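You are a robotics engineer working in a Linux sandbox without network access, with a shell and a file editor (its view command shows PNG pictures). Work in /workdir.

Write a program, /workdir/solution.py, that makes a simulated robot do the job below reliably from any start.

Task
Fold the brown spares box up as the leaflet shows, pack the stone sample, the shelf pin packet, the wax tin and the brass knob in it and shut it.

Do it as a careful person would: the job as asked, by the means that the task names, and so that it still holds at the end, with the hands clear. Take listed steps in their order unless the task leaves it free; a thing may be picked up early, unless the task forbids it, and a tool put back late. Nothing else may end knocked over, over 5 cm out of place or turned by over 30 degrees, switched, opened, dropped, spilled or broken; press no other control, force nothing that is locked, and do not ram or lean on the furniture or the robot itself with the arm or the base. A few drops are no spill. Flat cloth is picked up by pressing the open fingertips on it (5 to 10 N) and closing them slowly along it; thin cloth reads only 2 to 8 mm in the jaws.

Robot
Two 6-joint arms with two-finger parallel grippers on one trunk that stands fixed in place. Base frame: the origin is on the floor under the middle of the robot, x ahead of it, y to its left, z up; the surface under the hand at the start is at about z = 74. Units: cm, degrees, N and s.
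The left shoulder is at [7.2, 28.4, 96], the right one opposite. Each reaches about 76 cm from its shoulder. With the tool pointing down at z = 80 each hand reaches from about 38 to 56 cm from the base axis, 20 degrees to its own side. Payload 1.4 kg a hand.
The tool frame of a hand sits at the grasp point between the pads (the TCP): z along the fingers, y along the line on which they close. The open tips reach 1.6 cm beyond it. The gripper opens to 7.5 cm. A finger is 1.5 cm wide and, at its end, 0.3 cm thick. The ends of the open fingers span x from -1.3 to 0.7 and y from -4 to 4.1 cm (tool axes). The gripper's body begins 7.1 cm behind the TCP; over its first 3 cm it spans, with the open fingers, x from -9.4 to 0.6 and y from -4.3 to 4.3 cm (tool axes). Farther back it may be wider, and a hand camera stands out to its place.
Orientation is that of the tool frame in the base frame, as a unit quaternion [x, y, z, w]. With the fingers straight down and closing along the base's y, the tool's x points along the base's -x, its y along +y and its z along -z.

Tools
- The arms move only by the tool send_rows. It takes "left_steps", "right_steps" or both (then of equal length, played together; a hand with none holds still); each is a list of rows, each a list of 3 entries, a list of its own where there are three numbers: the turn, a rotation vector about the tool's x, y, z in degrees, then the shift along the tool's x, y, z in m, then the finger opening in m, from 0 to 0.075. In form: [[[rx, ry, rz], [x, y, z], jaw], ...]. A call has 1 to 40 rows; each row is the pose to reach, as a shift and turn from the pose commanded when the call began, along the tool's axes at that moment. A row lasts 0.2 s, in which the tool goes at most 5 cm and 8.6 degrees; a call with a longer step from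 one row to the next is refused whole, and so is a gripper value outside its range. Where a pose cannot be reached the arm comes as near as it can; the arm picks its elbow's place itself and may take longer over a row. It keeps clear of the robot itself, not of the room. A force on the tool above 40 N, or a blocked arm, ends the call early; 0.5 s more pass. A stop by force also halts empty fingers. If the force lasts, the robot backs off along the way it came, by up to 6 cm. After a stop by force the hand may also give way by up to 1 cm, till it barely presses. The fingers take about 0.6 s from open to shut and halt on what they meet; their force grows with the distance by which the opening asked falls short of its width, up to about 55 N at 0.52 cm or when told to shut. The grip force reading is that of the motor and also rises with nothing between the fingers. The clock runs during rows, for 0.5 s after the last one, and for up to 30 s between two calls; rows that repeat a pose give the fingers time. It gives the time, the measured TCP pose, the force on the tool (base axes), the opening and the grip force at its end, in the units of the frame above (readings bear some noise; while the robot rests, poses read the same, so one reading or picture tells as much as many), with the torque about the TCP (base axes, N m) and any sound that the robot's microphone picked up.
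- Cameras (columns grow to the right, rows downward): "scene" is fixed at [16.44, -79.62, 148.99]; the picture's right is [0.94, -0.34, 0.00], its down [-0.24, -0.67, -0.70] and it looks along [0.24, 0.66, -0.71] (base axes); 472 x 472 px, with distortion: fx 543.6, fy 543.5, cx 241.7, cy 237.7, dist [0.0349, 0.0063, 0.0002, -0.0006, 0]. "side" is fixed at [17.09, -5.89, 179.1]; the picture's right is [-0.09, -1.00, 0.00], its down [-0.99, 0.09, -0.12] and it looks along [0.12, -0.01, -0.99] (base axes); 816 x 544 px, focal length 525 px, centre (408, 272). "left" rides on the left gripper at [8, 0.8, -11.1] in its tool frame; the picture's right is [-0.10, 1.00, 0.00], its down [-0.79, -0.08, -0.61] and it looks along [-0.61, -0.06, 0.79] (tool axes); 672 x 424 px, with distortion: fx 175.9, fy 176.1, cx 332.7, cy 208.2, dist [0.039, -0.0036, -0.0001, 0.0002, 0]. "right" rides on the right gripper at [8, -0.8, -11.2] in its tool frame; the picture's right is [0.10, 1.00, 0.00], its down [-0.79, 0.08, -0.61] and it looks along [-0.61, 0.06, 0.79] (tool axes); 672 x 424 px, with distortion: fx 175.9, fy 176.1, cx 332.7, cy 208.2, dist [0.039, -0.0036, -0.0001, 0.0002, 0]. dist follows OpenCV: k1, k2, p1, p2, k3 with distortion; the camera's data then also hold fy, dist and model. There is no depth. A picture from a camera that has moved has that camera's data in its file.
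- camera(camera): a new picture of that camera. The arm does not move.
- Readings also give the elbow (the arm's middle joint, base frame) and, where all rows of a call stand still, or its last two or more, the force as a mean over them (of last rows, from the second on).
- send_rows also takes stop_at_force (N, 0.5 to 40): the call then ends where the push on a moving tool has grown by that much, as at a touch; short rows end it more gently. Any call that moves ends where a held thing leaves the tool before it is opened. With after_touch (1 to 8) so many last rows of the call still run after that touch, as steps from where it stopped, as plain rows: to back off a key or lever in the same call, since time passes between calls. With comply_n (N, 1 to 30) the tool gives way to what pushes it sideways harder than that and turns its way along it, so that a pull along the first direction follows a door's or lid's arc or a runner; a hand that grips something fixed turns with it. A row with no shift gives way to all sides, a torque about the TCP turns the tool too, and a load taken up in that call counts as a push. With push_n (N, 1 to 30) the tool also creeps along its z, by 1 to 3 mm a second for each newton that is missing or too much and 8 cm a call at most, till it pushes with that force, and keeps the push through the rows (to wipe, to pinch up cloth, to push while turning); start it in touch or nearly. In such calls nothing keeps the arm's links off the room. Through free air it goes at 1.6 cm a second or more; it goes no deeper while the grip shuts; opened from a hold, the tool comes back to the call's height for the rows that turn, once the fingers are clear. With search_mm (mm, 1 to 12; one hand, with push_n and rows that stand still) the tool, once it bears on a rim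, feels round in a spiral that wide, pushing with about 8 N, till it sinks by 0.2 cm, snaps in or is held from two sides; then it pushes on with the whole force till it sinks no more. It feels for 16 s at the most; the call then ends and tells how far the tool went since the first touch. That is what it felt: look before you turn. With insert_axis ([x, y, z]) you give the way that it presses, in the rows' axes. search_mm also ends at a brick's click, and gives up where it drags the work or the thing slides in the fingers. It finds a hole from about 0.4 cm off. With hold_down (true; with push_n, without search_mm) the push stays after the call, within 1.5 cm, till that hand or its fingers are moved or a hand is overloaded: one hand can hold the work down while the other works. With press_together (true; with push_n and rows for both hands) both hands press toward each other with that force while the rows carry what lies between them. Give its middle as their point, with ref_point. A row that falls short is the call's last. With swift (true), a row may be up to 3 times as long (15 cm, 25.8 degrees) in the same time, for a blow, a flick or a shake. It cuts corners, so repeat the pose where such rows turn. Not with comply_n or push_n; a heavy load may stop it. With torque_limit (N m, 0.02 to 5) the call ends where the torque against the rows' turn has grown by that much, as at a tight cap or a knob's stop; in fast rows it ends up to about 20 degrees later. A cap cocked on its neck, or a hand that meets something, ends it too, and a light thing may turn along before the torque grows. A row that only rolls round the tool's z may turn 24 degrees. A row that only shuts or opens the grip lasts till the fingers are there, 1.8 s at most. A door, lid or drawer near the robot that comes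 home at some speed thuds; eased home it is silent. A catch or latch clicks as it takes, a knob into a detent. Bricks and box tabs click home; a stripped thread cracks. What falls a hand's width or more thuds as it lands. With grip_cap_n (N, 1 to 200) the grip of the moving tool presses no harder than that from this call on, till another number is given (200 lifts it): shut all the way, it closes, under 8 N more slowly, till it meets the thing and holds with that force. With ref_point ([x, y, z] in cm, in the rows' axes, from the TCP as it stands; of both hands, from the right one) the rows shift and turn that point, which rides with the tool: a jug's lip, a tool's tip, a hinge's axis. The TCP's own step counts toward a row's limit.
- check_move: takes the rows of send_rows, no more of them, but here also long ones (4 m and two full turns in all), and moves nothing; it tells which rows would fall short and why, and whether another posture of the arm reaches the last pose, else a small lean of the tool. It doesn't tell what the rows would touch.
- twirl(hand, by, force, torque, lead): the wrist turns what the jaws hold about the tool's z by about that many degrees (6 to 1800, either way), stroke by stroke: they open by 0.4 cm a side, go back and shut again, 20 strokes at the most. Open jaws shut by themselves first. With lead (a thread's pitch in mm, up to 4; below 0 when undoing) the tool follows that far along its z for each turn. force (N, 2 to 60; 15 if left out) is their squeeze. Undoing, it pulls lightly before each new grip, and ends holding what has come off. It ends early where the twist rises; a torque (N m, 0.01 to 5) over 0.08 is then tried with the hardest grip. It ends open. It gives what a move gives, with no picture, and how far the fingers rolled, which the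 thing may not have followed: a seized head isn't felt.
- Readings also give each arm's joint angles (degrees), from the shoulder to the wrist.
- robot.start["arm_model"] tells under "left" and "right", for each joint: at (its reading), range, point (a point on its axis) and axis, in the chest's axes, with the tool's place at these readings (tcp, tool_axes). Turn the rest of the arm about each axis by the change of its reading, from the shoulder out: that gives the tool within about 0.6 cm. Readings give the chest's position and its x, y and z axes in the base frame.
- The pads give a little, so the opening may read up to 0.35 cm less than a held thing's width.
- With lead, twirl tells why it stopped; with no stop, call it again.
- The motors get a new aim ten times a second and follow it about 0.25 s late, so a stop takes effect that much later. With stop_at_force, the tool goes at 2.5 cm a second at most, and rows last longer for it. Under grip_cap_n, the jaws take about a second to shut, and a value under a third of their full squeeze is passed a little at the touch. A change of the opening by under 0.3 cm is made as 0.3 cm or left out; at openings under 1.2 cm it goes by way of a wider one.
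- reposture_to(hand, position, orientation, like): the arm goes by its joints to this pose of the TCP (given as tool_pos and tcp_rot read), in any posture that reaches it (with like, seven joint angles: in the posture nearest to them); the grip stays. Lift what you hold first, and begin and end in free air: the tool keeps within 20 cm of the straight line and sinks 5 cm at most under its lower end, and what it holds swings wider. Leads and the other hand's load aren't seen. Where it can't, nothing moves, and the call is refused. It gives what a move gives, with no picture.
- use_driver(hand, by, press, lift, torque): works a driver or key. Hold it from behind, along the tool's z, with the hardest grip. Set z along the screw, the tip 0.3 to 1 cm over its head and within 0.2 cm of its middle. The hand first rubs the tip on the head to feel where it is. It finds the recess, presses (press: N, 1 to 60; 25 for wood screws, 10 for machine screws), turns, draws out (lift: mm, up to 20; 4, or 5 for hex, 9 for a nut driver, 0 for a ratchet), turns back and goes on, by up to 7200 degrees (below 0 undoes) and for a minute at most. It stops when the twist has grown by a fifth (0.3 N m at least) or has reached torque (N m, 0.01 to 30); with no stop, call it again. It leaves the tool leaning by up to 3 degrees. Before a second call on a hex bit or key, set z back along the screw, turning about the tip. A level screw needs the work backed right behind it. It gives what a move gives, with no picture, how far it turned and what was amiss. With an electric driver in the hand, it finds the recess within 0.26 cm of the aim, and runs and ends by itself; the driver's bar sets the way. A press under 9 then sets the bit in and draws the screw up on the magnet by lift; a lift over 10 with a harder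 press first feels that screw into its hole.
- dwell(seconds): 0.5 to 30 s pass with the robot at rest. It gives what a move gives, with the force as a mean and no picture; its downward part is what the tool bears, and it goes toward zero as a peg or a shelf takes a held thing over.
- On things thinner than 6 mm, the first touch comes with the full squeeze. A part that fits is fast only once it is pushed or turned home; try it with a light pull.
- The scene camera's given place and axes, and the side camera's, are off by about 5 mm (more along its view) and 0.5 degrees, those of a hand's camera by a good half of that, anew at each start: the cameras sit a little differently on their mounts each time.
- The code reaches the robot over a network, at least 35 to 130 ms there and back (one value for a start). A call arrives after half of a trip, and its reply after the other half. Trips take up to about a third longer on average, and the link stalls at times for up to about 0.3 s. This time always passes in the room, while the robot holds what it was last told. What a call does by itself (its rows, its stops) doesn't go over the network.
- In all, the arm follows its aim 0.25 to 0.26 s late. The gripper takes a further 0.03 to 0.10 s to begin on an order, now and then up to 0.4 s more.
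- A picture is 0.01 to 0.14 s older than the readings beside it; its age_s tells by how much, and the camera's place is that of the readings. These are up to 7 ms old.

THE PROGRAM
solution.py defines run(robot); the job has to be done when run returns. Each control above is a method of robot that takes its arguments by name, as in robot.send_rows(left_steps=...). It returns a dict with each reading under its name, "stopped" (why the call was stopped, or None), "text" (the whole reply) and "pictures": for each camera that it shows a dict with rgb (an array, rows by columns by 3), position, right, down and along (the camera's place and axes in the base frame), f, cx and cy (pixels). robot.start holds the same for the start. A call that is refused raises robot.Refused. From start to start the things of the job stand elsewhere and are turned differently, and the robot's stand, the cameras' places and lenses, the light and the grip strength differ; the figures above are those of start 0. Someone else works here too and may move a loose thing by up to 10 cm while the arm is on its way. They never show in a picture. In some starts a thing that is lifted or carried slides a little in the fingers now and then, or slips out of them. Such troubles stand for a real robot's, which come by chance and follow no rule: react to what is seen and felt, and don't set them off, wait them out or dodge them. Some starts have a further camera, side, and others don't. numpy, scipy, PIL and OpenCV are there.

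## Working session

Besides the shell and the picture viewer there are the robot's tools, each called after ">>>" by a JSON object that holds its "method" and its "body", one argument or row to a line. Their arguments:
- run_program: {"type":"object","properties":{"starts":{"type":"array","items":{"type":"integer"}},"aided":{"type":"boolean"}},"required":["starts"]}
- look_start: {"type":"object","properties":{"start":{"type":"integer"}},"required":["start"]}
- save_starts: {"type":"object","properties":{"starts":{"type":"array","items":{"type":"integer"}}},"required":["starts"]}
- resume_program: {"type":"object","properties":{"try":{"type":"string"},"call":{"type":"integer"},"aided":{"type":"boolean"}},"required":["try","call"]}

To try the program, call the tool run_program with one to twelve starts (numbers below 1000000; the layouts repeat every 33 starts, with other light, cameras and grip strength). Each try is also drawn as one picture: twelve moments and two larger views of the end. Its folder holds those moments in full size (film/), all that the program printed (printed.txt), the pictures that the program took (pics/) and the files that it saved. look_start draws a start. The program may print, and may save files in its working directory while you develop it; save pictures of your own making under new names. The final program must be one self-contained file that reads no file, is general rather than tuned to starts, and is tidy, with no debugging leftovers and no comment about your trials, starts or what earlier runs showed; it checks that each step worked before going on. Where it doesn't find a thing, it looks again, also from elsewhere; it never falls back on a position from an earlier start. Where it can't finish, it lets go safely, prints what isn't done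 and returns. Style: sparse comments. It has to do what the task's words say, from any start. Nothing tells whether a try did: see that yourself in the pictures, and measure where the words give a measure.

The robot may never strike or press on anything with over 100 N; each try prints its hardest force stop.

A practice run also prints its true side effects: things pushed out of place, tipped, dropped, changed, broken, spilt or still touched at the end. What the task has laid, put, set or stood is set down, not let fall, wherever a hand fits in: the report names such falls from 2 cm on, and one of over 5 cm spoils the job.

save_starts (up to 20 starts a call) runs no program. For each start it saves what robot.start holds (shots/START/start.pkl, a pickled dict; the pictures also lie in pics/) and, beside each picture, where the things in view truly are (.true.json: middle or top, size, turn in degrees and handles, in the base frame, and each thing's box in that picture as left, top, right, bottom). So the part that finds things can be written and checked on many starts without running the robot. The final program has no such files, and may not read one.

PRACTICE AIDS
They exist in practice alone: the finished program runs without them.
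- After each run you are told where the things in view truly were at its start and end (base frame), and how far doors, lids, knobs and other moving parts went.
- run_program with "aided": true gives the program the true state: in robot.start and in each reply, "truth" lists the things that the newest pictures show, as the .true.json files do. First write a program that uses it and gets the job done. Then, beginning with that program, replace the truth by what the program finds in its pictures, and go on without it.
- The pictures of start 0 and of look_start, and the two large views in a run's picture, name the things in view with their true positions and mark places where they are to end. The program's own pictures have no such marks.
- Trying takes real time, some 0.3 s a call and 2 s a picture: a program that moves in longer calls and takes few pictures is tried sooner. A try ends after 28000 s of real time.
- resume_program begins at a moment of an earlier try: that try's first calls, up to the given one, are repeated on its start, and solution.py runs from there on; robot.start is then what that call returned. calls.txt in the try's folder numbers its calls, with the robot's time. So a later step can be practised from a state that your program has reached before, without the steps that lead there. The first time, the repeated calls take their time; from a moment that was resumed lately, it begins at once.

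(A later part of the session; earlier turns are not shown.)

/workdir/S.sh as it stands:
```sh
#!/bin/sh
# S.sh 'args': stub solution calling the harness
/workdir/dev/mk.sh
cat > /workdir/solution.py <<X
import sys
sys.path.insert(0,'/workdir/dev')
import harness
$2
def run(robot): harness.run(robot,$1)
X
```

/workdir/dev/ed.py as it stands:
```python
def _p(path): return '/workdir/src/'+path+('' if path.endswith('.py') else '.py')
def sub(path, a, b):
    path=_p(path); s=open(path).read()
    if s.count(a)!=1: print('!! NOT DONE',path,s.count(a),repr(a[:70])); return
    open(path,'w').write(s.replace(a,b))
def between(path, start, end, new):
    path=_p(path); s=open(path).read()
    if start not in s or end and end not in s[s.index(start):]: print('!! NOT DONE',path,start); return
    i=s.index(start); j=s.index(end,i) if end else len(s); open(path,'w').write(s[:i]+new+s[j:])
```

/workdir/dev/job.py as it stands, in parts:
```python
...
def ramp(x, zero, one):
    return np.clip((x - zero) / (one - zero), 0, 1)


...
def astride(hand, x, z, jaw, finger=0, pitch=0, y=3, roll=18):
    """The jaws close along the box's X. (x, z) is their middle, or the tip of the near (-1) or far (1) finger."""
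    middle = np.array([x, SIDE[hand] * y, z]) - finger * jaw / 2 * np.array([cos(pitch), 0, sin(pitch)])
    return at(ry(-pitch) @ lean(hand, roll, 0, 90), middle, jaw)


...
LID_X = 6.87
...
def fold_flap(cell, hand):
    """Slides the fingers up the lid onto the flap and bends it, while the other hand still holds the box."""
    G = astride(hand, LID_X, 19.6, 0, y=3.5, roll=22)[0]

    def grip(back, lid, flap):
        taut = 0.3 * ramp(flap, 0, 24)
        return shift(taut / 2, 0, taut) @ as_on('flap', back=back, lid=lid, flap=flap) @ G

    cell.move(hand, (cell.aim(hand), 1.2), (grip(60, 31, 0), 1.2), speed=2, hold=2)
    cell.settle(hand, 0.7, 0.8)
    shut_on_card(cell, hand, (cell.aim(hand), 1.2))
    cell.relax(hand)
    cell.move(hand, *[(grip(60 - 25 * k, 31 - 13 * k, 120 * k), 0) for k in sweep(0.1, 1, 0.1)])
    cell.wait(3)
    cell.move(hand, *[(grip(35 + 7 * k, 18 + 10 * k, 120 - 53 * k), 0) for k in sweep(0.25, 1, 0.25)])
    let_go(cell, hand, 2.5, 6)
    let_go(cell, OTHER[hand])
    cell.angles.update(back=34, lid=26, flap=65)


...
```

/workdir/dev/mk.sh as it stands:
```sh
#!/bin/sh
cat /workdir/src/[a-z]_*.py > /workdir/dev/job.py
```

```bash
cd /workdir; cmp solution.py dev/job_063.py && echo same; diff <(sed -n '/^def fold_flap/,/^def look_at_lid/p' dev/src_063/h_lid.py) <(sed -n '/^def fold_flap/,/^def look_at_lid/p' src/h_lid.py); cat src/g_walls.py
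```

```text
same
6c6,7
<         return as_on('flap', back=back, lid=lid, flap=flap) @ G
---
>         taut = 0.3 * ramp(flap, 0, 24)
>         return shift(taut / 2, 0, taut) @ as_on('flap', back=back, lid=lid, flap=flap) @ G
8c9,12
<     shut_on_card(cell, hand, (cell.aim(hand), 1.2), (grip(60, 31, 0), 1.2))
---
>     cell.move(hand, (cell.aim(hand), 1.2), (grip(60, 31, 0), 1.2), speed=2, hold=2)
>     cell.settle(hand, 0.7, 0.8)
>     shut_on_card(cell, hand, (cell.aim(hand), 1.2))
>     cell.relax(hand)
11c15
<     cell.move(hand, *[(grip(35 + 7 * k, 18 + 7 * k, 120 - 50 * k), 0) for k in sweep(0.25, 1, 0.25)])
---
>     cell.move(hand, *[(grip(35 + 7 * k, 18 + 10 * k, 120 - 53 * k), 0) for k in sweep(0.25, 1, 0.25)])


# ---------------------------------------------------------------- folding the walls

SPRING_BACK = 0.58
EAR_IN = 76
# the range of angles to search, the angle that a fold should leave, and the least that will do
Crease = namedtuple('Crease', 'low high likely least', defaults=(None, -180))
FROM_SIDE = (35, 0, 90), (0, 14, 12)
FROM_FRONT = (10, 25, 0), (-4, 12, 12)


def measure(cell, creases, views):
    hoped = {name: crease.likely for name, crease in creases.items() if crease.likely is not None}
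    locate(cell, views, {name: crease[:2] for name, crease in creases.items()}, {**cell.angles, **hoped})


def look(cell, creases, stops=(FROM_SIDE, FROM_FRONT), hands=HANDS):
    """Measures the box's pose and the creases. Gives those that are not folded far enough."""
    cell.relax(*hands)
    middle = flat(np.clip(cell.box[0, 3], 33, 43), np.clip(cell.box[1, 3], -6, 6), 0)
    views = [shot.view for shot in tour(cell, stops, middle, hands)] + cell.views(['scene'])
    try:
        measure(cell, creases, views)
    except Trouble:
        measure(cell, creases, [shot.view for shot in tour(cell, SURVEY, WORLD, hands)] + cell.views(['scene']))
    return [name for name, crease in creases.items() if cell.angles[name] < crease.least]


def pinch(along, broad, p):
    """A fingertip pose at p, from the way the fingers point and the way their broad side goes."""
    z = np.array(along) / norm(along)
    y = np.cross(broad, z)
    y /= norm(y)
    return pose(np.c_[np.cross(y, z), y, z], p)


def drawn_back(P, distance):
    return P @ shift(z=-distance)


def astride(hand, x, z, jaw, finger=0, pitch=0, y=3, roll=18):
    """The jaws close along the box's X. (x, z) is their middle, or the tip of the near (-1) or far (1) finger."""
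    middle = np.array([x, SIDE[hand] * y, z]) - finger * jaw / 2 * np.array([cos(pitch), 0, sin(pitch)])
    return at(ry(-pitch) @ lean(hand, roll, 0, 90), middle, jaw)


def shut_on_card(cell, hand, *way, force=200, most=0.45):
    cell.move(hand, *way, (way[-1][0], 0), speed=2, hold=3, grip_cap_n=force)
    if not 0.04 < cell.arms[hand].width < most:
        raise Trouble(f'the {hand} hand did not get hold of the card')


def outside(cell, hand, P, distance):
    """A pose within reach that is drawn back from P in the plane of the card."""
    poses = [drawn_back(P @ pose(ry(a)), d) for d in (distance, distance - 2) for a in (0, -12, 12)]
    return next((Q for Q in poses if cell.reaches({hand: [(Q, None)]}, cell.box)), poses[0])


def take_card(cell, hand, P, force=200, gap=4, most=0.45):
    """Comes in along the fingers and pinches the card at P."""
    travel(cell, {hand: (outside(cell, hand, P, 8), gap)})
    shut_on_card(cell, hand, (P, gap), force=force, most=most)


def let_go(cell, hand, gap=3, distance=8):
    P = cell.aim(hand)
    cell.move(hand, (P, gap), hold=1)
    cell.relax(hand)
    cell.move(hand, (outside(cell, hand, P, distance), gap), grip_cap_n=200)


def side_grip(cell, hand, x, pitch=0, angle=88):
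    g, name = SIDE[hand], hand + ' side'
    return frames({name: angle})[name] @ pinch((sin(pitch), -g * cos(pitch), 0), (1, 0, 0), (x, g * 12.6, CARD / 2))


def tipped_forward(angle, pivot=-6.95):
    return shift(angle / 8, 0, min(angle / 25, 1)) @ about(ry(-angle), (pivot, 0, 0))


def slide_to(cell, hand, place):
    """Moves the box, which this hand holds, along the table."""
    P, cell.box = cell.aim(hand), place
    cell.move(hand, (P, 0), speed=1, spin=3, hold=1)
    cell.settle(hand)


def keep_in_place(cell, slack):
    """Brings the box to its place if it is not there."""
    if cell.angles.get('right side', 0) < 60:
        lay_out(cell)
    elif not is_in_place(cell, slack):
        take_card(cell, 'right', side_grip(cell, 'right', 0, 0, 86))
        slide_to(cell, 'right', cell.place)
        let_go(cell, 'right')
        look(cell, {})


def is_cramped(cell):
    """Whether the leaflet keeps the flat box too near the robot for work at its front."""
    return cell.place[0, 3] < LEAST_X


def hold_out(cell, hand, G, force):
    """Holds the box by a side. A cramped box is carried out, so that its lid leans on the leaflet."""
    take_card(cell, hand, G, 40 if is_cramped(cell) else force)
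    if is_cramped(cell):
        pivot = -6.95 if min(cell.angles[h + ' front ear'] for h in HANDS) > 60 else -12.6
        way = [(tipped_forward(a, pivot) @ G, 0) for a in sweep(0, 24, 6)]
        cell.move(hand, *way)
        cell.box = WORK_PLACE
        cell.move(hand, *way[::-1], speed=1, spin=3, hold=1)
        cell.settle(hand)


def put_back(cell, hand):
    if is_cramped(cell):
        slide_to(cell, hand, cell.place)
    let_go(cell, hand)


def fold_side(cell, attempt, hand):
    """Levers the side's edge off the table with one finger, then pushes the side over till it stays upright."""
    g, other, R = SIDE[hand], OTHER[hand], lean(hand, 55)
    rest = cell.angles.get(hand + ' side', 0)

    def tip(y, z):
        return at(R, (0, g * y, z) - R[:, 1] * g * 2, 4)

    def arc(r, start, end):
        return [tip(10.1 + r * cos(a), r * sin(a)) for a in sweep(start, end, 8)]

    def press(z):
        return at(lean(other, 15), (0, -g * 3, z), 0)

    keep_in_place(cell, 2)
    cell.move_both({hand: [tip(17, 8), tip(17, 4)], other: [press(10), press(1.2)]}, hold=1, grip_cap_n=200)
    cell.move(other, press(-0.3), speed=0.7, hold=1)
    bear_down(cell, {other: [(cell.arms[other].aim, 0)]}, 18)
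    cell.move(hand, tip(16.2, 1.2))
    cell.move(hand, tip(16.2, -0.8), speed=0.7, hold=1)
    table = -0.8 - cell.arms[hand].miss()[2]
    if rest < 15:
        low, deep = table - 0.35, (0, 0.15, -0.15, 0.3, 0)[attempt]
        cell.move(hand, tip(16, low), tip(14.85 - deep, low), tip(14.25 - deep, low + 0.55), *arc(4.25 - deep, 8, 32),
                  *arc(4.5, 40, 80), tip(16.5, 5), speed=0.8)
    fold = 156 + (min(2 * attempt + 88 - rest, 12) if rest > 70 else 0)
    cell.move(hand, tip(16.5, table + 0.25), tip(14, table + 0.25), speed=1)
    cell.move(hand, *arc(4, 15, fold), hold=1)
    cell.wait(6)
    cell.move(hand, *arc(4, 130, 60), tip(16, 9))
    cell.relax(other)
    cell.move(other, press(11))


def fold_ear(cell, hand, end, fold):
    """Pinches the ear and turns it about its crease."""
    g, name, e = SIDE[hand], f'{hand} {end} ear', 1 if end == 'back' else -1
    rest = cell.angles[name]

    def grip(a):
        G = pinch((e * sin(slant), -g * cos(slant), 0), (e, 0, 0), (e * 9.4, g * 13.3, CARD / 2))
        return frames({hand + ' side': 86, name: a})[name] @ G

    for slant, least in ((0, 28), (8, 33), (8, 38), (15, 44)) if end == 'front' else ((4, rest), (9, rest)):
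        start = max(rest, least)
        around = pose(grip(start)[:3, :3], grip(rest)[:3, 3])
        above = [(drawn_back(grip(90 if end == 'front' else start), 7), 7), (drawn_back(around, 6), 7)]
        if cell.reaches({hand: above + [(shift(-0.1) @ around, 7), (grip(start), 3)]}, cell.box):
            break
    cell.move(hand, *above)
    while fold > 134 and not cell.reaches({hand: [(grip(a), 0) for a in sweep(start, fold + 0.5, 20)]}, cell.box):
        fold -= 2
    shut_on_card(cell, hand, (around, 7), (grip(start), 3), force=20)
    cell.move(hand, *[(grip(a), 0) for a in sweep(start, fold, 6.5)], spin=7)
    cell.wait(5)
    cell.move(hand, *[(grip(a), 0) for a in sweep(fold, SPRING_BACK * fold, 6.5)], spin=7)
    let_go(cell, hand, 2.5)


def fold_ears(cell, attempt, hand, ends):
    other = OTHER[hand]
    keep_in_place(cell, 0.5 if attempt else 1)
    ends = [end for end in ends if cell.angles[f'{hand} {end} ear'] < EAR_IN]
    (hold_out if 'front' in ends else take_card)(cell, other, side_grip(cell, other, -1, 0, 84), 20)
    for end in ends:
        fold_ear(cell, hand, end, 146 + 2 * min(attempt, 2))
    cell.move(hand, (shift(0, SIDE[hand] * 6, 1) @ cell.aim(hand), None))
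    cell.move(other, (side_grip(cell, other, -1, 0, 96), 0), hold=2)
    put_back(cell, other)


def tip_forward(cell, attempt, hand):
    """Tips the box onto its front, which creases the front wall and lifts its edge off the table."""
    G, most = side_grip(cell, hand, 0, -12, 86), 55 + 4 * min(attempt, 3)

    def tipped(a, box):
        return blend(box, WORK_PLACE, ramp(a, 10, 35)) @ tipped_forward(a) @ G, 0

    take_card(cell, hand, G)
    cell.move(hand, *[tipped(a, cell.box) for a in sweep(5, most, 5)], frame=WORLD)
    cell.wait(4)
    cell.box = cell.place
    cell.move(hand, *[tipped(a, cell.box) for a in sweep(most - 5, 3, 5)], frame=WORLD)
    let_go(cell, hand)


def hold_down(cell, hand):
    """Holds the box by a side, pressing it on the table."""
    G = side_grip(cell, hand, 2.8, 0, 89)
    hold_out(cell, hand, G, 40)
    cell.move(hand, (drawn_back(G, -0.5), 0))


def crease_top(cell, attempt, hand):
    """Pinches the inner wall and bends it over the front wall till it keeps a square fold."""
    def near(x, z, jaw=7.4, pitch=0):
        return astride(hand, x, z, jaw, -1, pitch, 0, 33)

    def bent(front, tilt, wall=5.25):
        return near(-6.95 - wall * cos(front) + 2.6 * sin(tilt), 0.1 + wall * sin(front) + 2.6 * cos(tilt), 0, -tilt)

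    keep_in_place(cell, 0.5 if attempt else 1)
    front, top = cell.angles['front'], cell.angles.get('top', 0)
    hold_down(cell, OTHER[hand])
    travel(cell, {hand: astride(hand, -8, 13, 7.4, 0, 0, 10, 33)})
    if top < 30:
        ways = [[near(-18.3, z, 7.4, pitch) for z in (9, 2.3)] for pitch in (0, -4, -8, -12)]
        cell.move(hand, *next((way for way in ways if cell.reaches({hand: way}, cell.box)), ways[0]))
        cell.move(hand, *[near(-6.95 - 10.6 * cos(a), 10.7 * sin(a) - np.interp(a, (20, 62), (1.4, 2.7)))
                          for a in range(22, 95, 8)], speed=1.5)
        cell.move(hand, near(-6.6, 7.95, 0), jaw_speed=1, hold=2, grip_cap_n=200)
        cell.move(hand, *[bent(*a, 4.8) for a in ((100, 15), (100, 30), (80, 34))], speed=1)
    else:
        take_card(cell, hand, bent(front, front + top - 90)[0], gap=5)
    cell.move(hand, bent(55, 40, 4.9), bent(30, 47, 4.9), bent(8, 53, 5), bent(-8, 55, 5), speed=1, hold=1)
    cell.wait(5)
    cell.move(hand, bent(20, 50), bent(40, 50), bent(56, 50), bent(34, 33), speed=1)
    let_go(cell, hand)
    put_back(cell, OTHER[hand])


def roll_inner(cell, hand):
    """One finger stands the front wall up, the other rolls the inner wall down behind the ears."""
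    arm = cell.arms[hand]

    def near(x, z, jaw=7.4, pitch=0):
        return astride(hand, x, z, jaw, -1, pitch)

    cell.move(hand, near(-13.4, 10.5), near(-13.4, 1.3), grip_cap_n=30)
    cell.move(hand, *[near(-7.05 - 5.3 * cos(a), max(1.3, 5.3 * sin(a) - 1.2)) for a in range(30, 88, 8)], speed=1)
    for stop in ((-7.3, 4.3, 7.4, 38), (-7.3, 4.3, 7.4, 38), (-7.4, 4.2, 4.6, 38), (-7.3, 4, 4.4, 18),
                 (-7.2, 3.6, 4.2, 4), (-7.1, 2.8, 3.5), (-7.05, 2.2, 2.7), (-7.05, 1.8, 1.6)):
        arm.trim(0.7, 1.6)
        cell.move(hand, near(*stop), speed=1, jaw_speed=0.5)
        if arm.width > stop[2] + 0.7:
            raise Trouble('the inner wall jams')


def latch_inner(cell, attempt, hand):
    """Squeezes the doubled wall and drags its inner side down till both tabs click into the floor."""
    keep_in_place(cell, 1)
    hold_down(cell, OTHER[hand])
    travel(cell, {hand: astride(hand, -10, 13, 7.4, y=12)})
    if cell.angles['front'] < 80:
        cell.clicks = 0
        roll_inner(cell, hand)
    else:
        cell.move(hand, astride(hand, -6.3, 9, 4), astride(hand, -6.3, 2.5, 4))
    for y, force in (3, 12), (3, 17), (5.5, 14), (2, 22):
        if cell.clicks >= 2:
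            break

        def wall(z, jaw):
            return astride(hand, -6.65, z, jaw, y=y)
        cell.relax(hand)
        cell.move(hand, wall(1.7, 2.4), wall(0.6, 2.4), speed=1, jaw_speed=1, hold=1)
        cell.move(hand, wall(0.8, 1.4), wall(1.4, 0.6), wall(1.9, 0), speed=0.3, hold=3, grip_cap_n=25)
        cell.move(hand, wall(1.9, 0), hold=2, grip_cap_n=force)
        cell.move(hand, wall(0, 0), speed=0.3, hold=1)
        cell.move(hand, wall(0.6, 0), wall(0.6, 2.4))
    let_go(cell, hand, 3, 9)
    put_back(cell, OTHER[hand])


def fold_till(cell, creases, action, *arguments, stops=(FROM_SIDE, FROM_FRONT), done=lambda: True):
    """Tries a fold, with a look after each try."""
    for attempt in range(5):
        try:
            action(cell, attempt, *arguments)
        except Trouble as trouble:
            print(trouble)
            withdraw(cell)
            with suppress(Trouble):
                measure(cell, creases, cell.views())
        short = look(cell, creases, stops)
        if not short and done():
            return
    raise Trouble(f'the {(short or list(creases))[0]} does not stay folded')


def put_side_up(cell, hand):
    creases = {hand + ' side': Crease(0, 110, 87, 82), hand + ' front ear': Crease(-40, 5),
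               hand + ' back ear': Crease(-40, 5)}
    fold_till(cell, creases, fold_side, hand)


def put_ears_in(cell, hand, ends=('back', 'front')):
    creases = {f'{hand} {end} ear': Crease(-40, 110, 85, EAR_IN) for end in ends}
    fold_till(cell, {**creases, 'left side': Crease(70, 100), 'right side': Crease(70, 100)}, fold_ears, hand, ends)


def put_back_ears_in(cell):
    """A cramped box needs both back ears in before its lid can be lifted."""
    for hand in HANDS if is_cramped(cell) else ():
        put_ears_in(cell, hand, ['back'])


def start_front(cell):
    fold_till(cell, {'front': Crease(0, 50, 24, 16), 'right side': Crease(70, 100)}, tip_forward, 'right')


def start_inner(cell):
    fold_till(cell, {'front': Crease(5, 60, 25), 'top': Crease(0, 120, 82, 70)}, crease_top, 'left')


def put_front_up(cell):
    creases = {'front': Crease(10, 100, 90, 84), 'top': Crease(60, 110, 90), 'inner': Crease(-10, 110, 90)}
    fold_till(cell, creases, latch_inner, 'left', done=lambda: cell.clicks >= 2)
    cell.angles.update(top=90, inner=90)
```

```bash
cd /workdir; grep -n -A22 "STATE wingR" runs/063_start56/log.txt | cut -c1-200; echo; cat runs/069*/log.txt | cut -c1-200 | head -30; echo; grep -A18 "STATE wingR" runs/063_start55/log.txt | cut -c1-200; cat dev/t32.py
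```

```text
253:STATE wingR call 323 t 617 | 35.6,0.2,1 LS:89 RFE:90 RS:89 LFE:90 LBE:89 front:90 top:88 inner:91 RBE:89 back:81 LW:94 RW:97 lid:9
254-324 crease_hinge:1755 L 7.9,5.7,15.5 e-0.0,0.2,0.0 w0.10 F[-3  1  0] | 38.4,0.4,1 t2 back:78
255-325 crease_hinge:1756 L 8.0,5.6,15.5 e-0.0,0.1,-0.0 w0.10 F[-6  1  0] | 38.4,0.4,1 t2 
256-326 take_front:1744 R -6.7,-10.7,9.6 e-0.1,-0.1,0.2 w5.00 F[1 0 2] | 38.4,0.4,1 t2 
257-327 take_front:1744 R -6.2,-5.5,3.3 e0.5,0.5,0.5 w0.61 F[-1 -1  1] | 39.1,0.4,1 t2 lid:3
258-328 crease_hinge:1759 L 10.8,5.6,14.0 e-0.0,0.1,0.3 w0.10 F[-5 -1  3] | 39.1,0.4,1 lid:38
259-329 wait 3 | 39.1,0.4,1 
260-330 crease_hinge:1761 L 9.5,5.6,14.8 e0.2,0.1,-0.1 w0.10 F[ 3 -1  0] | 39.1,0.5,1 lid:25
261-331 fold_flap:1772 L 9.7,3.0,19.5 e0.5,-0.5,0.6 w0.11 F[ 1 -1  3] | 39.0,0.4,0 lid:43 flap:-3
262-332 fold_flap:1773 L 17.9,3.3,13.1 e-0.1,-0.2,-0.6 w0.11 F[-3  0  2] | 39.0,0.7,1 RBE:85 lid:40 flap:114
263-333 wait 3 | 39.2,0.7,1 t1 lid:37
264-334 fold_flap:1775 L 15.6,3.1,17.0 e0.5,-0.4,0.6 w0.11 F[0 1 0] | 39.3,0.6,1 t1 flap:70
265-335 fold_flap:1776 L 15.2,3.4,16.5 e0.0,-0.1,0.1 w2.51 F[ 3 -1 -1] | 39.2,0.5,0 flap:65
266-336 fold_flap:1776 L 11.0,5.8,20.0 e-0.0,0.0,-0.2 w2.51 F[ 4 -1  0] | 39.2,0.5,0 
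267-337 fold_flap:1777 R -6.2,-5.5,3.2 e0.5,0.5,0.4 w3.00 F[ 1  0 -1] | 39.2,0.4,0 
268-338 fold_flap:1777 R -6.0,-10.1,9.8 e0.6,0.5,0.5 w3.00 F[ 0  1 -2] | 39.2,0.4,0 LBE:85
269-345 SEEN look_at_lid:1784 38.9,-0.1,-0.6 err -0.3,-0.5,-0.6 sup 504/563 back:30[78](36/37) lid:36[36](38/40) flap:64[65](43/45) LW:96[94](47/50) RW:98[97](36/37)
270-345 SEEN flap 38.9,-0.1,-0.6 err -0.3,-0.5,-0.6
271-STATE flap call 345 t 656 | 39.2,0.4,0 LS:89 RFE:90 RS:89 LFE:90 LBE:85 front:90 top:89 inner:90 RBE:85 back:78 LW:94 RW:97 lid:36 flap:65
272-346 go_home:1033 R -4.5,-24.8,15.4 e0.1,0.2,0.4 w7.50 F[-3  0 -2] | 39.2,0.4,0 
273-347 pick:1082 L -5.5,36.1,9.4 e0.0,0.2,-0.1 w7.47 F[-3  0  1] | 39.2,0.4,0 
274-   THING sample 33.6,35.9,-2 err 0.5,-0.3 -2
275-349 pick:1092 L -5.7,36.1,3.5 e0.1,0.2,0.0 w7.47 F[0 0 2] | 39.2,0.4,0 

324 crease_hinge:1775 L 8.0,5.7,15.5 e-0.0,0.2,0.0 w0.10 F[-2 -1  1] | 38.4,0.4,1 t2 LS:89 RFE:90 RS:89 LFE:90 LBE:89 front:90 top:88 inner:91 RBE:89 back:78 LW:94 RW:97 lid:9
325 crease_hinge:1776 L 7.9,5.5,15.5 e-0.0,-0.0,-0.0 w0.10 F[-5  2 -1] | 38.4,0.4,1 t2 
326 take_front:1764 R -6.6,-10.6,9.6 e0.1,-0.1,0.3 w5.00 F[0 0 2] | 38.4,0.4,1 t2 
327 take_front:1764 R -6.2,-5.5,3.2 e0.5,0.5,0.4 w0.61 F[-2  0  1] | 39.1,0.4,1 t2 lid:3
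328 crease_hinge:1779 L 10.9,5.6,14.0 e-0.0,0.1,0.3 w0.10 F[-6  0  3] | 39.1,0.4,1 lid:38
329 wait 3 | 39.1,0.4,1 
330 crease_hinge:1781 L 9.4,5.6,14.8 e0.1,0.1,-0.1 w0.10 F[ 6 -2  0] | 39.1,0.5,1 lid:25
331 fold_flap:1793 L 9.3,3.5,19.0 e0.1,0.0,0.1 w1.22 F[ 4 -3  1] | 39.1,0.4,0 
332 fold_flap:1794 L 9.1,3.7,18.6 e-0.1,0.2,-0.3 w1.22 F[ 4 -2  2] | 39.1,0.4,0 
333 fold_flap:1795 L 9.2,3.6,18.6 e-0.0,0.1,-0.3 w0.11 F[ 6 -3  1] | 39.1,0.4,0 flap:-2
334 fold_flap:1797 L 17.9,3.2,13.2 e-0.3,-0.3,-0.8 w0.11 F[-6 -1  4] | 40.3,0.3,-2 t2 LBE:85 lid:76 flap:95
335 wait 3 | 40.7,0.2,-2 t3 
336 fold_flap:1799 L 14.8,3.5,17.0 e0.1,-0.0,0.1 w0.11 F[ 0  0 -1] | 39.9,0.3,-1 t2 RBE:85 lid:46 flap:56
337 fold_flap:1800 L 14.6,3.6,17.0 e-0.0,0.1,0.0 w2.51 F[-2  0 -1] | 39.9,0.3,-1 t2 
338 fold_flap:1800 L 10.6,5.7,20.8 e0.0,-0.0,0.1 w2.51 F[ 2 -2  0] | 39.9,0.3,-1 t2 back:9 flap:54
339 fold_flap:1801 R -5.9,-5.5,3.3 e0.7,0.5,0.5 w3.00 F[1 0 0] | 39.9,0.3,-1 
340 fold_flap:1801 R -6.2,-10.2,10.0 e0.5,0.4,0.7 w3.00 F[-1  1 -2] | 39.9,0.3,-1 lid:34
347 SEEN look_at_lid:1808 39.6,-0.2,-1.7 err -0.3,-0.5,-0.7 sup 503/567 back:8[8](29/34) lid:34[34](30/40) flap:53[54](43/50) LW:96[94](55/55) RW:98[97](40/41)
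347 SEEN flap 39.6,-0.2,-1.7 err -0.3,-0.5,-0.7
STATE flap call 347 t 657 | 39.9,0.3,-1 LS:89 RFE:90 RS:89 LFE:90 LBE:85 front:90 top:90 inner:90 RBE:85 back:8 LW:94 RW:97 lid:34 flap:54
END t 657 real 65 calls 347

STATE wingR call 303 t 598 | 35.8,-0.4,0 LFE:90 LS:89 RFE:90 RS:89 front:90 top:88 inner:91 RBE:89 LBE:89 back:81 RW:97 lid:8 LW:94
304 crease_hinge:1755 L 8.0,5.6,15.5 e0.0,0.1,0.0 w0.12 F[-4  0  0] | 39.1,-0.4,0 t2 
305 crease_hinge:1756 L 7.9,5.6,15.5 e-0.1,0.1,0.0 w0.12 F[-1  0  0] | 39.0,-0.3,0 t2 
306 take_front:1744 R -6.6,-10.7,9.4 e0.1,-0.1,0.0 w5.02 F[-1  0  2] | 39.0,-0.3,0 t1 
307 take_front:1744 R -6.5,-6.0,2.8 e0.2,0.0,0.0 w0.60 F[0 0 1] | 39.6,-0.4,0 t1 lid:4
308 crease_hinge:1759 L 10.8,5.5,14.0 e-0.1,-0.0,0.3 w0.12 F[-4  1  2] | 39.6,-0.4,0 RBE:87 LBE:87 lid:40
309 wait 3 | 39.6,-0.4,0 
310 crease_hinge:1761 L 9.5,5.5,14.8 e0.2,0.0,-0.1 w0.12 F[ 5 -2  1] | 39.6,-0.4,0 lid:27
311 fold_flap:1772 L 9.4,3.4,18.8 e0.1,-0.1,-0.1 w0.12 F[ 5 -2  2] | 39.5,-0.3,0 lid:34 flap:-2
312 fold_flap:1773 L 18.0,3.4,13.9 e-0.1,-0.1,0.3 w0.12 F[-1  1  3] | 39.5,-0.2,0 RBE:84 lid:32 flap:113
313 wait 3 | 39.5,-0.2,0 lid:29
314 fold_flap:1775 L 15.6,3.1,17.0 e0.5,-0.4,0.6 w0.12 F[ 0 -1 -1] | 39.7,-0.4,0 RBE:87 lid:23 flap:70
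315 fold_flap:1776 L 15.2,3.3,16.6 e0.1,-0.2,0.2 w2.52 F[ 0 -1  0] | 39.7,-0.4,0 flap:66
316 fold_flap:1776 L 11.2,5.6,20.1 e0.2,-0.1,-0.1 w2.52 F[ 3 -1  0] | 39.7,-0.4,0 lid:21
317 fold_flap:1777 R -6.5,-6.0,2.8 e0.2,-0.0,-0.0 w3.00 F[0 0 1] | 39.7,-0.4,0 
318 fold_flap:1777 R -6.3,-10.5,9.4 e0.4,0.1,0.0 w3.00 F[ 0  1 -1] | 39.7,-0.4,0 
325 SEEN look_at_lid:1784 38.7,-0.4,-0.5 err -1.0,0.0,-0.5 sup 502/550 back:39[79](32/34) lid:23[20](28/28) flap:63[64](44/46) LW:97[94](46/49) RW:98[97](37/38)
325 SEEN flap 38.7,-0.4,-0.5 err -1.0,0.0,-0.5
STATE flap call 325 t 638 | 39.7,-0.4,0 LFE:90 LS:89 RFE:90 RS:89 front:90 top:89 inner:90 RBE:86 LBE:86 back:79 RW:97 lid:20 flap:64 LW:94
import glob,re
for f in sorted(glob.glob('../runs/06[123]_*/log.txt')):
    L=open(f).read().split('\n'); lid=None; out=[]
    i=[k for k,l in enumerate(L) if 'STATE wingR' in l]
    if not i: continue
    for l in L[i[0]:]:
        m=re.search(r' lid:(\d+)',l)
        if m and 'SEEN' not in l: lid=int(m[1])
        if re.search('crease_hinge|fold_flap|take_front',l): out.append((l,lid))
        if 'STATE flap' in l: break
    g=lambda k:(re.search(r' e(\S+)',out[k][0])[1],out[k][1],re.search(r'\| ([\d.]+)',out[k][0])[1])
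    print(f[8:-8].ljust(12),'front %-14s %2s %s |'%g(3),'back %-14s %2s %s |'%g(5),'grip %-14s %2s %s |'%g(6),'fold %-14s %2s %s |'%g(7),'rest',lid)
```

```bash
cd /workdir/dev; cat > /tmp/e.py <<'X'
from ed import *
sub('h_lid',"G = astride(hand, LID_X, 19.6, 0, y=3.5, roll=22)[0]","G = astride(hand, LID_X, 20.3, 0, y=3.5, roll=22)[0]")
sub('h_lid',"taut = 0.3 * ramp(flap, 0, 24)","taut = 0.7 * ramp(flap, 0, 36)")
X
PYTHONPATH=. python3 /tmp/e.py; python3 t32.py; cd ..; ./S.sh "resume=(63,'wingR'),last='flap'"
```

```text
061_start10  front 0.4,0.3,0.6     4 39.3 | back -0.1,0.0,-0.3  22 39.3 | grip 0.0,-0.1,-0.2  29 39.2 | fold -0.0,-0.2,0.2  29 39.2 | rest 17
061_start11  front -0.0,0.2,0.3    5 38.0 | back 0.1,-0.1,-0.1  28 38.1 | grip 0.0,-0.1,0.1   28 38.1 | fold -0.0,0.1,0.1   30 38.0 | rest 20
061_start12  front 0.2,-0.1,-0.0   6 38.5 | back 0.2,0.0,-0.0   31 38.5 | grip 0.2,-0.3,0.2   28 38.5 | fold 0.0,-0.0,-0.1  28 38.4 | rest 22
061_start24  front -0.2,0.1,-0.0  14 39.0 | back 0.4,-0.1,0.1   33 39.3 | grip 0.2,-0.3,0.1   29 39.3 | fold 0.0,0.1,0.1    32 39.1 | rest 22
061_start6   front 0.2,0.1,0.0     6 39.2 | back 0.1,-0.1,-0.2  32 39.2 | grip 0.1,-0.2,-0.2  36 39.2 | fold -0.1,-0.2,-0.1 32 39.1 | rest 22
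061_start7   front 0.3,0.5,0.8     5 38.5 | back 0.2,0.0,-0.1   28 38.6 | grip -0.0,0.1,0.2   28 38.6 | fold 0.1,0.1,-0.0   33 38.4 | rest 21
061_start8   front 0.2,-0.0,0.0    5 39.1 | back 0.1,0.0,-0.1   28 39.1 | grip 0.1,-0.1,0.1   28 39.0 | fold -0.0,0.1,0.1   30 38.9 | rest 21
061_start9   front 0.3,0.4,0.6     3 38.2 | back 0.0,-0.1,-0.1  25 38.2 | grip 0.1,-0.2,0.1   25 38.2 | fold 0.0,-0.1,0.3   30 38.1 | rest 20
062_start0   front 0.2,0.1,-0.0    4 39.2 | back 0.1,0.0,-0.2   27 39.3 | grip 0.2,-0.3,-0.1  34 39.3 | fold -0.0,0.1,0.3   31 39.1 | rest 20
062_start14  front 0.2,0.1,-0.1    7 37.9 | back 0.3,-0.2,0.0   33 38.0 | grip 0.1,-0.2,0.2   29 38.0 | fold 0.0,0.0,-0.1   29 37.8 | rest 22
062_start15  front 0.2,0.2,0.0     5 38.4 | back 0.1,0.0,-0.1   29 38.5 | grip 0.1,-0.2,0.3   26 38.4 | fold -0.0,0.1,-0.1  34 38.3 | rest 21
062_start16  front 0.4,0.3,0.5     4 39.2 | back 0.3,-0.1,-0.1  32 39.2 | grip 0.2,-0.0,0.1   28 39.2 | fold 0.0,0.1,0.1    33 39.0 | rest 22
062_start17  front 0.3,0.1,0.0     4 38.8 | back 0.4,-0.1,-0.0  34 38.8 | grip 0.1,-0.2,0.1   30 38.9 | fold 0.0,-0.0,0.0   34 38.8 | rest 24
062_start18  front -0.0,-0.1,-0.1  9 37.9 | back -0.0,-0.0,-0.1 29 38.0 | grip 0.0,-0.2,0.2   26 38.0 | fold -0.1,0.0,0.1   26 37.9 | rest 20
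062_start20  front 0.2,0.1,0.1     5 38.3 | back 0.2,0.0,-0.1   32 38.4 | grip 0.0,-0.2,0.1   29 38.3 | fold -0.1,-0.1,0.0  31 38.3 | rest 22
062_start21  front 0.1,0.2,-0.1    6 38.9 | back 0.0,-0.1,-0.0  29 39.0 | grip 0.1,-0.1,0.1   26 39.0 | fold -0.1,-0.1,0.1  31 39.0 | rest 20
063_start37  front 0.4,0.1,0.5     5 37.6 | back 0.2,-0.1,0.0   30 37.7 | grip 0.0,-0.1,-0.1  33 37.7 | fold 0.1,-0.1,0.1   33 37.7 | rest 22
063_start51  front 0.1,0.1,-0.2    7 38.0 | back -0.0,-0.1,-0.2 29 38.0 | grip 0.1,-0.1,0.0   27 38.0 | fold -0.0,-0.0,0.1  31 37.8 | rest 20
063_start55  front 0.2,0.0,0.0     4 39.6 | back 0.2,0.0,-0.1   27 39.6 | grip 0.1,-0.1,-0.1  34 39.5 | fold -0.1,-0.1,0.3  32 39.5 | rest 20
063_start56  front 0.5,0.5,0.5     3 39.1 | back 0.2,0.1,-0.1   25 39.1 | grip 0.5,-0.5,0.6   43 39.0 | fold -0.1,-0.2,-0.6 40 39.0 | rest 36
063_start58  front 0.1,0.1,0.1     5 38.5 | back 0.3,0.1,-0.0   32 38.5 | grip 0.1,0.1,0.2    28 38.4 | fold -0.0,0.1,0.1   30 38.4 | rest 22
063_start59  front -0.0,0.2,-0.0   6 38.2 | back 0.1,-0.0,-0.1  33 38.2 | grip 0.0,-0.1,0.0   33 38.2 | fold -0.0,0.0,-0.2  29 38.1 | rest 22
063_start60  front 0.2,0.0,-0.0    4 39.4 | back 0.3,-0.1,-0.1  30 39.5 | grip 0.1,-0.2,0.1   26 39.5 | fold -0.0,-0.1,0.3  32 39.4 | rest 22
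063_start61  front 0.2,0.2,0.6     4 38.2 | back 0.1,-0.1,-0.1  28 38.3 | grip 0.1,-0.1,0.2   28 38.3 | fold -0.1,-0.1,0.1  28 38.2 | rest 20
063_start62  front -0.0,-0.2,0.1   9 39.1 | back 0.2,0.0,-0.1   32 39.2 | grip 0.1,-0.2,0.1   28 39.2 | fold -0.0,0.1,-0.1  31 39.2 | rest 22
063_start63  front 0.0,0.1,-0.1   12 38.4 | back 0.4,-0.2,-0.0  36 38.5 | grip -0.1,-0.3,-0.1 31 38.6 | fold -0.0,0.1,0.2   35 38.4 | rest 23
063_start64  front -0.0,0.1,0.2    7 38.4 | back 0.3,-0.1,-0.1  33 38.6 | grip 0.3,-0.2,0.3   28 38.7 | fold -0.0,-0.1,-0.1 28 38.6 | rest 22
063_start65  front 0.3,0.1,0.1     5 39.9 | back 0.2,-0.1,0.0   32 39.9 | grip 0.2,-0.2,0.2   28 39.9 | fold -0.1,0.0,-0.1  33 39.8 | rest 23
```

>>> {"method": "resume_program", "body": {
  "try": "063_start56",
  "call": 323,
  "aided": true
}}

```text
start 56: the program ran to its end; ended at 658 s after 24 calls; force stops 0; side effects: none; picture: runs/072_start56/film.png
truly, at the start (base frame, cm): brown spares box middle [39.1, 3.3, 74.1], turned -87.0 degrees; stone sample middle [30.2, 27.3, 74.9], turned 141.0 degrees; brown spares box inside top [39.2, 3.3, 74.2], turned -87.0 degrees; shelf pin packet middle [42.7, 30.9, 74.9], turned -20.0 degrees; wax tin middle [51.6, -18.9, 74.9], turned -76.0 degrees; brass knob middle [42.5, -22.5, 75.0], turned 91.0 degrees; brown spares box left side middle [38.5, 16.0, 74.1], turned to 0.0 degrees (shut 90.0, open 0.0); brown spares box right front ear middle [30.0, -9.8, 74.1], turned to -0.0 degrees (shut 90.0, open 0.0); brown spares box right side middle [39.7, -9.4, 74.1], turned to 0.0 degrees (shut 90.0, open 0.0); brown spares box left front ear middle [28.9, 15.5, 74.1], turned to -0.0 degrees (shut 90.0, open 0.0); brown spares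 box left back ear middle [48.0, 16.4, 74.1], turned to 0.0 degrees (shut 90.0, open 0.0); brown spares box front wall middle [29.5, 2.9, 74.1], turned to -0.0 degrees (shut 90.0, open 0.0); brown spares box wall top middle [26.7, 2.7, 74.1], turned to -0.0 degrees (shut 90.0, open 0.0); brown spares box inner wall middle [23.9, 2.6, 74.1], turned to -0.0 degrees (shut 90.0, open 0.0); brown spares box right back ear middle [49.2, -8.9, 74.1], turned to 0.0 degrees (shut 90.0, open 0.0); brown spares box back wall middle [48.7, 3.7, 74.1], turned to -0.0 degrees (shut 90.0, open 0.0)
truly, at the end (base frame, cm): brown spares box middle [39.5, 0.3, 74.1], turned -90.0 degrees; stone sample middle [33.1, 36.2, 74.9], turned 90.0 degrees; brown spares box inside top [39.6, 0.3, 74.2], turned -90.0 degrees; shelf pin packet middle [42.7, 30.9, 74.9], turned -20.0 degrees; wax tin middle [49.0, -27.1, 74.9], turned -91.0 degrees; brass knob middle [38.7, -29.4, 75.0], turned 73.0 degrees; brown spares box right side middle [39.4, -9.9, 76.7], turned to 89.2 degrees (shut 90.0, open 0.0); brown spares box left side middle [39.6, 10.4, 76.7], turned to 89.2 degrees (shut 90.0, open 0.0); brown spares box right lid wing middle [51.4, -9.3, 84.3], turned to 96.6 degrees (shut 90.0, open 0.0); brown spares box left lid wing middle [51.5, 9.8, 84.4], turned to 93.9 degrees (shut 90.0, open 0.0); brown spares box wall top middle [32.8, 0.3, 79.3], turned to 89.5 degrees (shut 90.0, open 0.0); brown spares box right back ear middle [46.4, -7.1, 76.7], turned to 85.6 degrees (shut 90.0, open 0.0); brown spares box left back ear middle [46.5, 7.6, 76.7], turned to 85.6 degrees (shut 90.0, open 0.0); brown spares box front wall middle [32.5, 0.3, 76.7], turned to 89.5 degrees (shut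 90.0, open 0.0); brown spares box lid flap middle [54.3, 0.2, 91.1], turned to 60.2 degrees (shut 90.0, open 0.0); brown spares box lid middle [53.2, 0.2, 83.3], turned to 32.0 degrees (shut 90.0, open 0.0)
truly, parts that move: brown spares box left side turns from 90 (shut) to 0 (open) degrees: 0 at the start, 0 to 89.2 on the way, 89.2 at the end; brown spares box right front ear turns from 90 (shut) to 0 (open) degrees: -0 at the start, -0 to -0 on the way, -0 at the end; brown spares box right side turns from 90 (shut) to 0 (open) degrees: 0 at the start, 0 to 89.2 on the way, 89.2 at the end; brown spares box left front ear turns from 90 (shut) to 0 (open) degrees: -0 at the start, -0 to -0 on the way, -0 at the end; brown spares box left back ear turns from 90 (shut) to 0 (open) degrees: 0 at the start, 0 to 89.3 on the way, 85.6 at the end; brown spares box front wall turns from 90 (shut) to 0 (open) degrees: -0 at the start, -0 to 90.4 on the way, 89.5 at the end; brown spares box wall top turns from 90 (shut) to 0 (open) degrees: -0 at the start, -0 to 89.5 on the way, 89.5 at the end; brown spares box inner wall turns from 90 (shut) to 0 (open) degrees: -0 at the start, -0 to 92.2 on the way, 89.7 at the end
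```

```bash
cd /workdir; cut -c1-200 runs/072*/log.txt | tail -n +7; ls runs/072*/film
```

```text
330 crease_hinge:1781 L 9.4,5.6,14.8 e0.1,0.1,-0.1 w0.10 F[ 6 -2  1] | 39.1,0.5,1 back:67 lid:25
331 fold_flap:1793 L 9.3,3.5,19.6 e0.0,0.0,0.0 w1.22 F[ 5 -3  1] | 39.1,0.4,0 back:64
332 fold_flap:1794 L 9.1,3.6,19.4 e-0.1,0.1,-0.2 w1.22 F[ 5 -3  1] | 39.1,0.4,0 
333 fold_flap:1795 L 9.3,3.7,19.5 e0.1,0.2,-0.1 w0.11 F[ 2 -1  1] | 39.1,0.5,1 back:68
334 fold_flap:1797 L 17.7,3.7,14.1 e0.0,0.2,-0.3 w0.11 F[-2  1  2] | 39.1,0.5,0 LBE:85 RBE:85 lid:39 flap:109
335 wait 3 | 39.2,0.5,0 
336 fold_flap:1799 L 14.6,3.4,18.0 e0.2,-0.1,0.2 w0.11 F[-1  1  0] | 39.7,0.4,-1 t2 lid:30 flap:62
337 fold_flap:1800 L 14.2,3.5,17.7 e-0.1,0.0,-0.2 w2.51 F[-1  0 -2] | 39.5,0.3,-1 t1 
338 fold_flap:1800 L 10.3,5.7,21.7 e0.1,-0.0,0.0 w2.51 F[ 2 -1  0] | 39.5,0.3,-1 t1 back:38
339 fold_flap:1801 R -6.1,-5.6,3.2 e0.6,0.4,0.4 w3.00 F[0 0 0] | 39.5,0.3,0 back:36
340 fold_flap:1801 R -6.1,-10.2,10.0 e0.5,0.4,0.6 w3.00 F[-1  0 -2] | 39.5,0.3,0 
347 SEEN look_at_lid:1808 39.2,-0.2,-1.5 err -0.3,-0.5,-1.5 sup 525/588 back:35[36](43/48) lid:32[32](37/40) flap:59[60](48/52) LW:96[94](47/50) RW:98[97](34/36)
347 SEEN flap 39.2,-0.2,-1.5 err -0.3,-0.5,-1.5
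STATE flap call 347 t 658 | 39.5,0.3,0 LS:89 RFE:90 RS:89 LFE:90 LBE:86 front:90 top:90 inner:90 RBE:86 back:36 LW:94 RW:97 lid:32 flap:60
END t 658 real 75 calls 347
00_617s.png
01_617s.png
02_617s.png
03_617s.png
04_617s.png
05_650s.png
06_650s.png
07_658s.png
08_658s.png
09_658s.png
10_658s.png
11_658s.png
```

View /workdir/runs/072_start56/film.png

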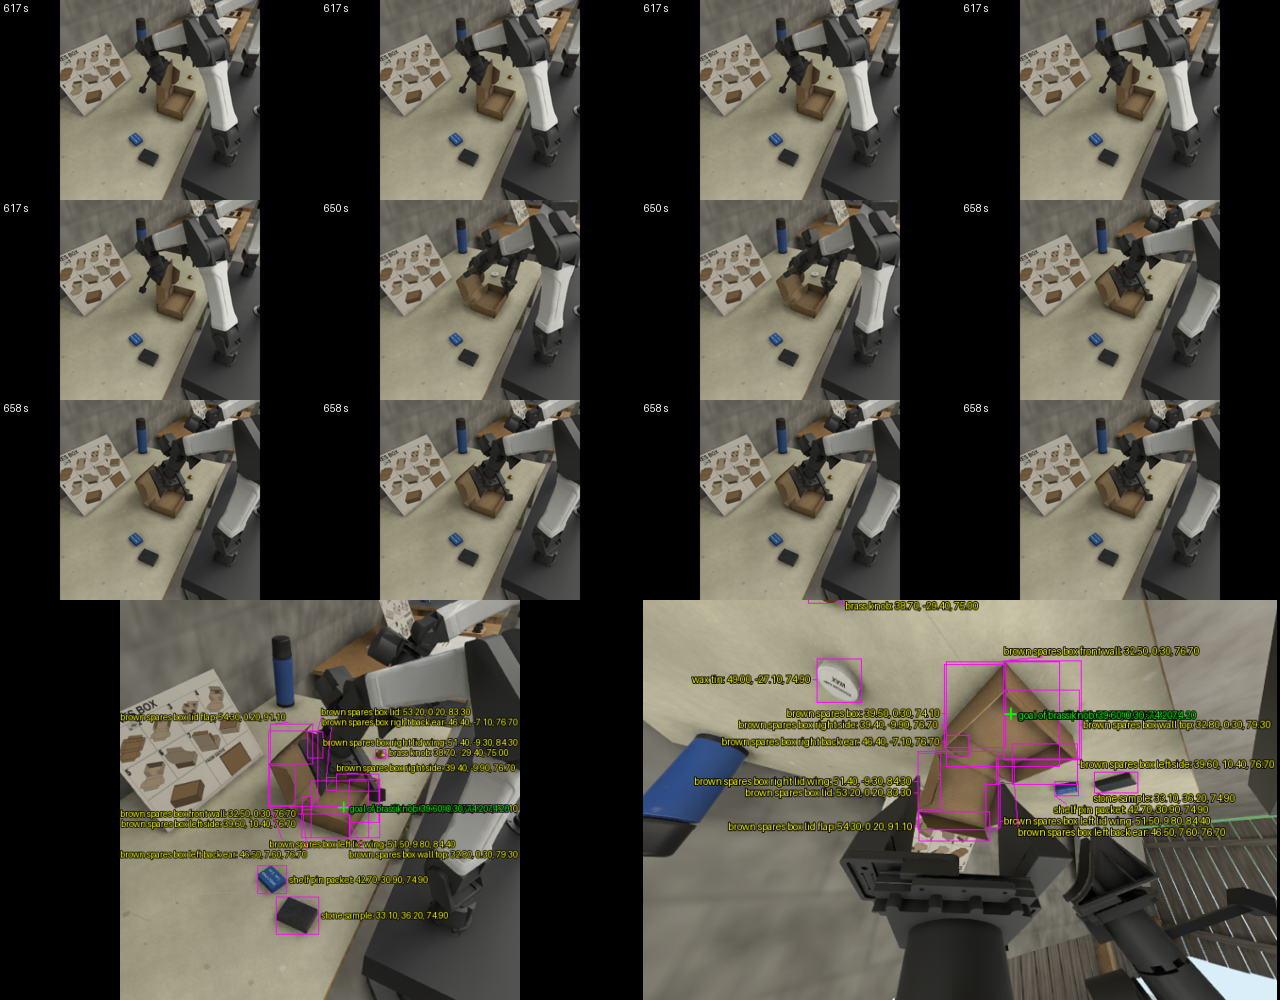

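```bash
cd /workdir; ./S.sh "resume=(63,'wingR'),last='flap'" "import job
def ff(cell,hand):
    from job import astride,LID_X,ramp,shift,as_on,shut_on_card,sweep,let_go,OTHER
    G = astride(hand, LID_X, 20.3, 0, y=3.5, roll=22)[0]
    def grip(back, lid, flap):
        taut = 0.7 * ramp(flap, 0, 36)
        return shift(taut / 2, 0, taut) @ as_on('flap', back=back, lid=lid, flap=flap) @ G
    cell.move(hand, (cell.aim(hand), 1.2), (grip(60, 31, 0), 1.2), speed=2, hold=2)
    cell.settle(hand, 0.7, 0.8)
    shut_on_card(cell, hand, (cell.aim(hand), 1.2))
    cell.relax(hand); cell.shoot('right'); cell.shoot('left')
    for k in sweep(0.1,1,0.1):
        cell.move(hand, (grip(60 - 25 * k, 31 - 13 * k, 120 * k), 0)); cell.shoot('scene')
    cell.wait(3)
    cell.move(hand, *[(grip(35 + 7 * k, 18 + 10 * k, 120 - 53 * k), 0) for k in sweep(0.25, 1, 0.25)])
    let_go(cell, hand, 2.5, 6)
    let_go(cell, OTHER[hand])
    cell.angles.update(back=34, lid=26, flap=65)
job.fold_flap=ff"
```

```text
(no output)
```

>>> {"method": "resume_program", "body": {
  "try": "063_start56",
  "call": 323,
  "aided": true
}}

```text
start 56: the program ran to its end; ended at 664 s after 45 calls; force stops 0; side effects: none; picture: runs/073_start56/film.png
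truly, at the start (base frame, cm): brown spares box middle [39.1, 3.3, 74.1], turned -87.0 degrees; stone sample middle [30.2, 27.3, 74.9], turned 141.0 degrees; brown spares box inside top [39.2, 3.3, 74.2], turned -87.0 degrees; shelf pin packet middle [42.7, 30.9, 74.9], turned -20.0 degrees; wax tin middle [51.6, -18.9, 74.9], turned -76.0 degrees; brass knob middle [42.5, -22.5, 75.0], turned 91.0 degrees; brown spares box left side middle [38.5, 16.0, 74.1], turned to 0.0 degrees (shut 90.0, open 0.0); brown spares box right front ear middle [30.0, -9.8, 74.1], turned to -0.0 degrees (shut 90.0, open 0.0); brown spares box right side middle [39.7, -9.4, 74.1], turned to 0.0 degrees (shut 90.0, open 0.0); brown spares box left front ear middle [28.9, 15.5, 74.1], turned to -0.0 degrees (shut 90.0, open 0.0); brown spares box left back ear middle [48.0, 16.4, 74.1], turned to 0.0 degrees (shut 90.0, open 0.0); brown spares box front wall middle [29.5, 2.9, 74.1], turned to -0.0 degrees (shut 90.0, open 0.0); brown spares box wall top middle [26.7, 2.7, 74.1], turned to -0.0 degrees (shut 90.0, open 0.0); brown spares box inner wall middle [23.9, 2.6, 74.1], turned to -0.0 degrees (shut 90.0, open 0.0); brown spares box right back ear middle [49.2, -8.9, 74.1], turned to 0.0 degrees (shut 90.0, open 0.0); brown spares box back wall middle [48.7, 3.7, 74.1], turned to -0.0 degrees (shut 90.0, open 0.0)
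truly, at the end (base frame, cm): brown spares box middle [39.5, 0.3, 74.1], turned -90.0 degrees; stone sample middle [33.1, 36.2, 74.9], turned 90.0 degrees; brown spares box inside top [39.6, 0.3, 74.2], turned -90.0 degrees; shelf pin packet middle [42.7, 30.9, 74.9], turned -20.0 degrees; wax tin middle [49.0, -27.1, 74.9], turned -91.0 degrees; brass knob middle [38.7, -29.4, 75.0], turned 73.0 degrees; brown spares box right side middle [39.4, -9.8, 76.7], turned to 89.2 degrees (shut 90.0, open 0.0); brown spares box left side middle [39.5, 10.5, 76.7], turned to 89.2 degrees (shut 90.0, open 0.0); brown spares box right front ear middle [32.7, -6.9, 76.7], turned to 89.6 degrees (shut 90.0, open 0.0); brown spares box right lid wing middle [52.0, -9.3, 84.4], turned to 96.6 degrees (shut 90.0, open 0.0); brown spares box wall top middle [32.7, 0.4, 79.3], turned to 90.6 degrees (shut 90.0, open 0.0); brown spares box left lid wing middle [52.1, 9.9, 84.4], turned to 93.9 degrees (shut 90.0, open 0.0); brown spares box right back ear middle [46.4, -7.1, 76.7], turned to 86.0 degrees (shut 90.0, open 0.0); brown spares box left back ear middle [46.4, 7.6, 76.7], turned to 86.0 degrees (shut 90.0, open 0.0); brown spares box front wall middle [32.5, 0.4, 76.7], turned to 89.5 degrees (shut 90.0, open 0.0); brown spares box lid flap middle [55.5, 0.2, 90.8], turned to 63.1 degrees (shut 90.0, open 0.0)
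truly, parts that move: brown spares box left side turns from 90 (shut) to 0 (open) degrees: 0 at the start, 0 to 89.2 on the way, 89.2 at the end; brown spares box right front ear turns from 90 (shut) to 0 (open) degrees: -0 at the start, -0 to 89.6 on the way, 89.6 at the end; brown spares box right side turns from 90 (shut) to 0 (open) degrees: 0 at the start, 0 to 89.2 on the way, 89.2 at the end; brown spares box left front ear turns from 90 (shut) to 0 (open) degrees: -0 at the start, -0 to -0 on the way, -0 at the end; brown spares box left back ear turns from 90 (shut) to 0 (open) degrees: 0 at the start, 0 to 89.3 on the way, 86 at the end; brown spares box front wall turns from 90 (shut) to 0 (open) degrees: -0 at the start, -0 to 90.4 on the way, 89.5 at the end; brown spares box wall top turns from 90 (shut) to 0 (open) degrees: -0 at the start, -0 to 90.6 on the way, 90.6 at the end; brown spares box inner wall turns from 90 (shut) to 0 (open) degrees: -0 at the start, -0 to 92.2 on the way, 88.6 at the end
```

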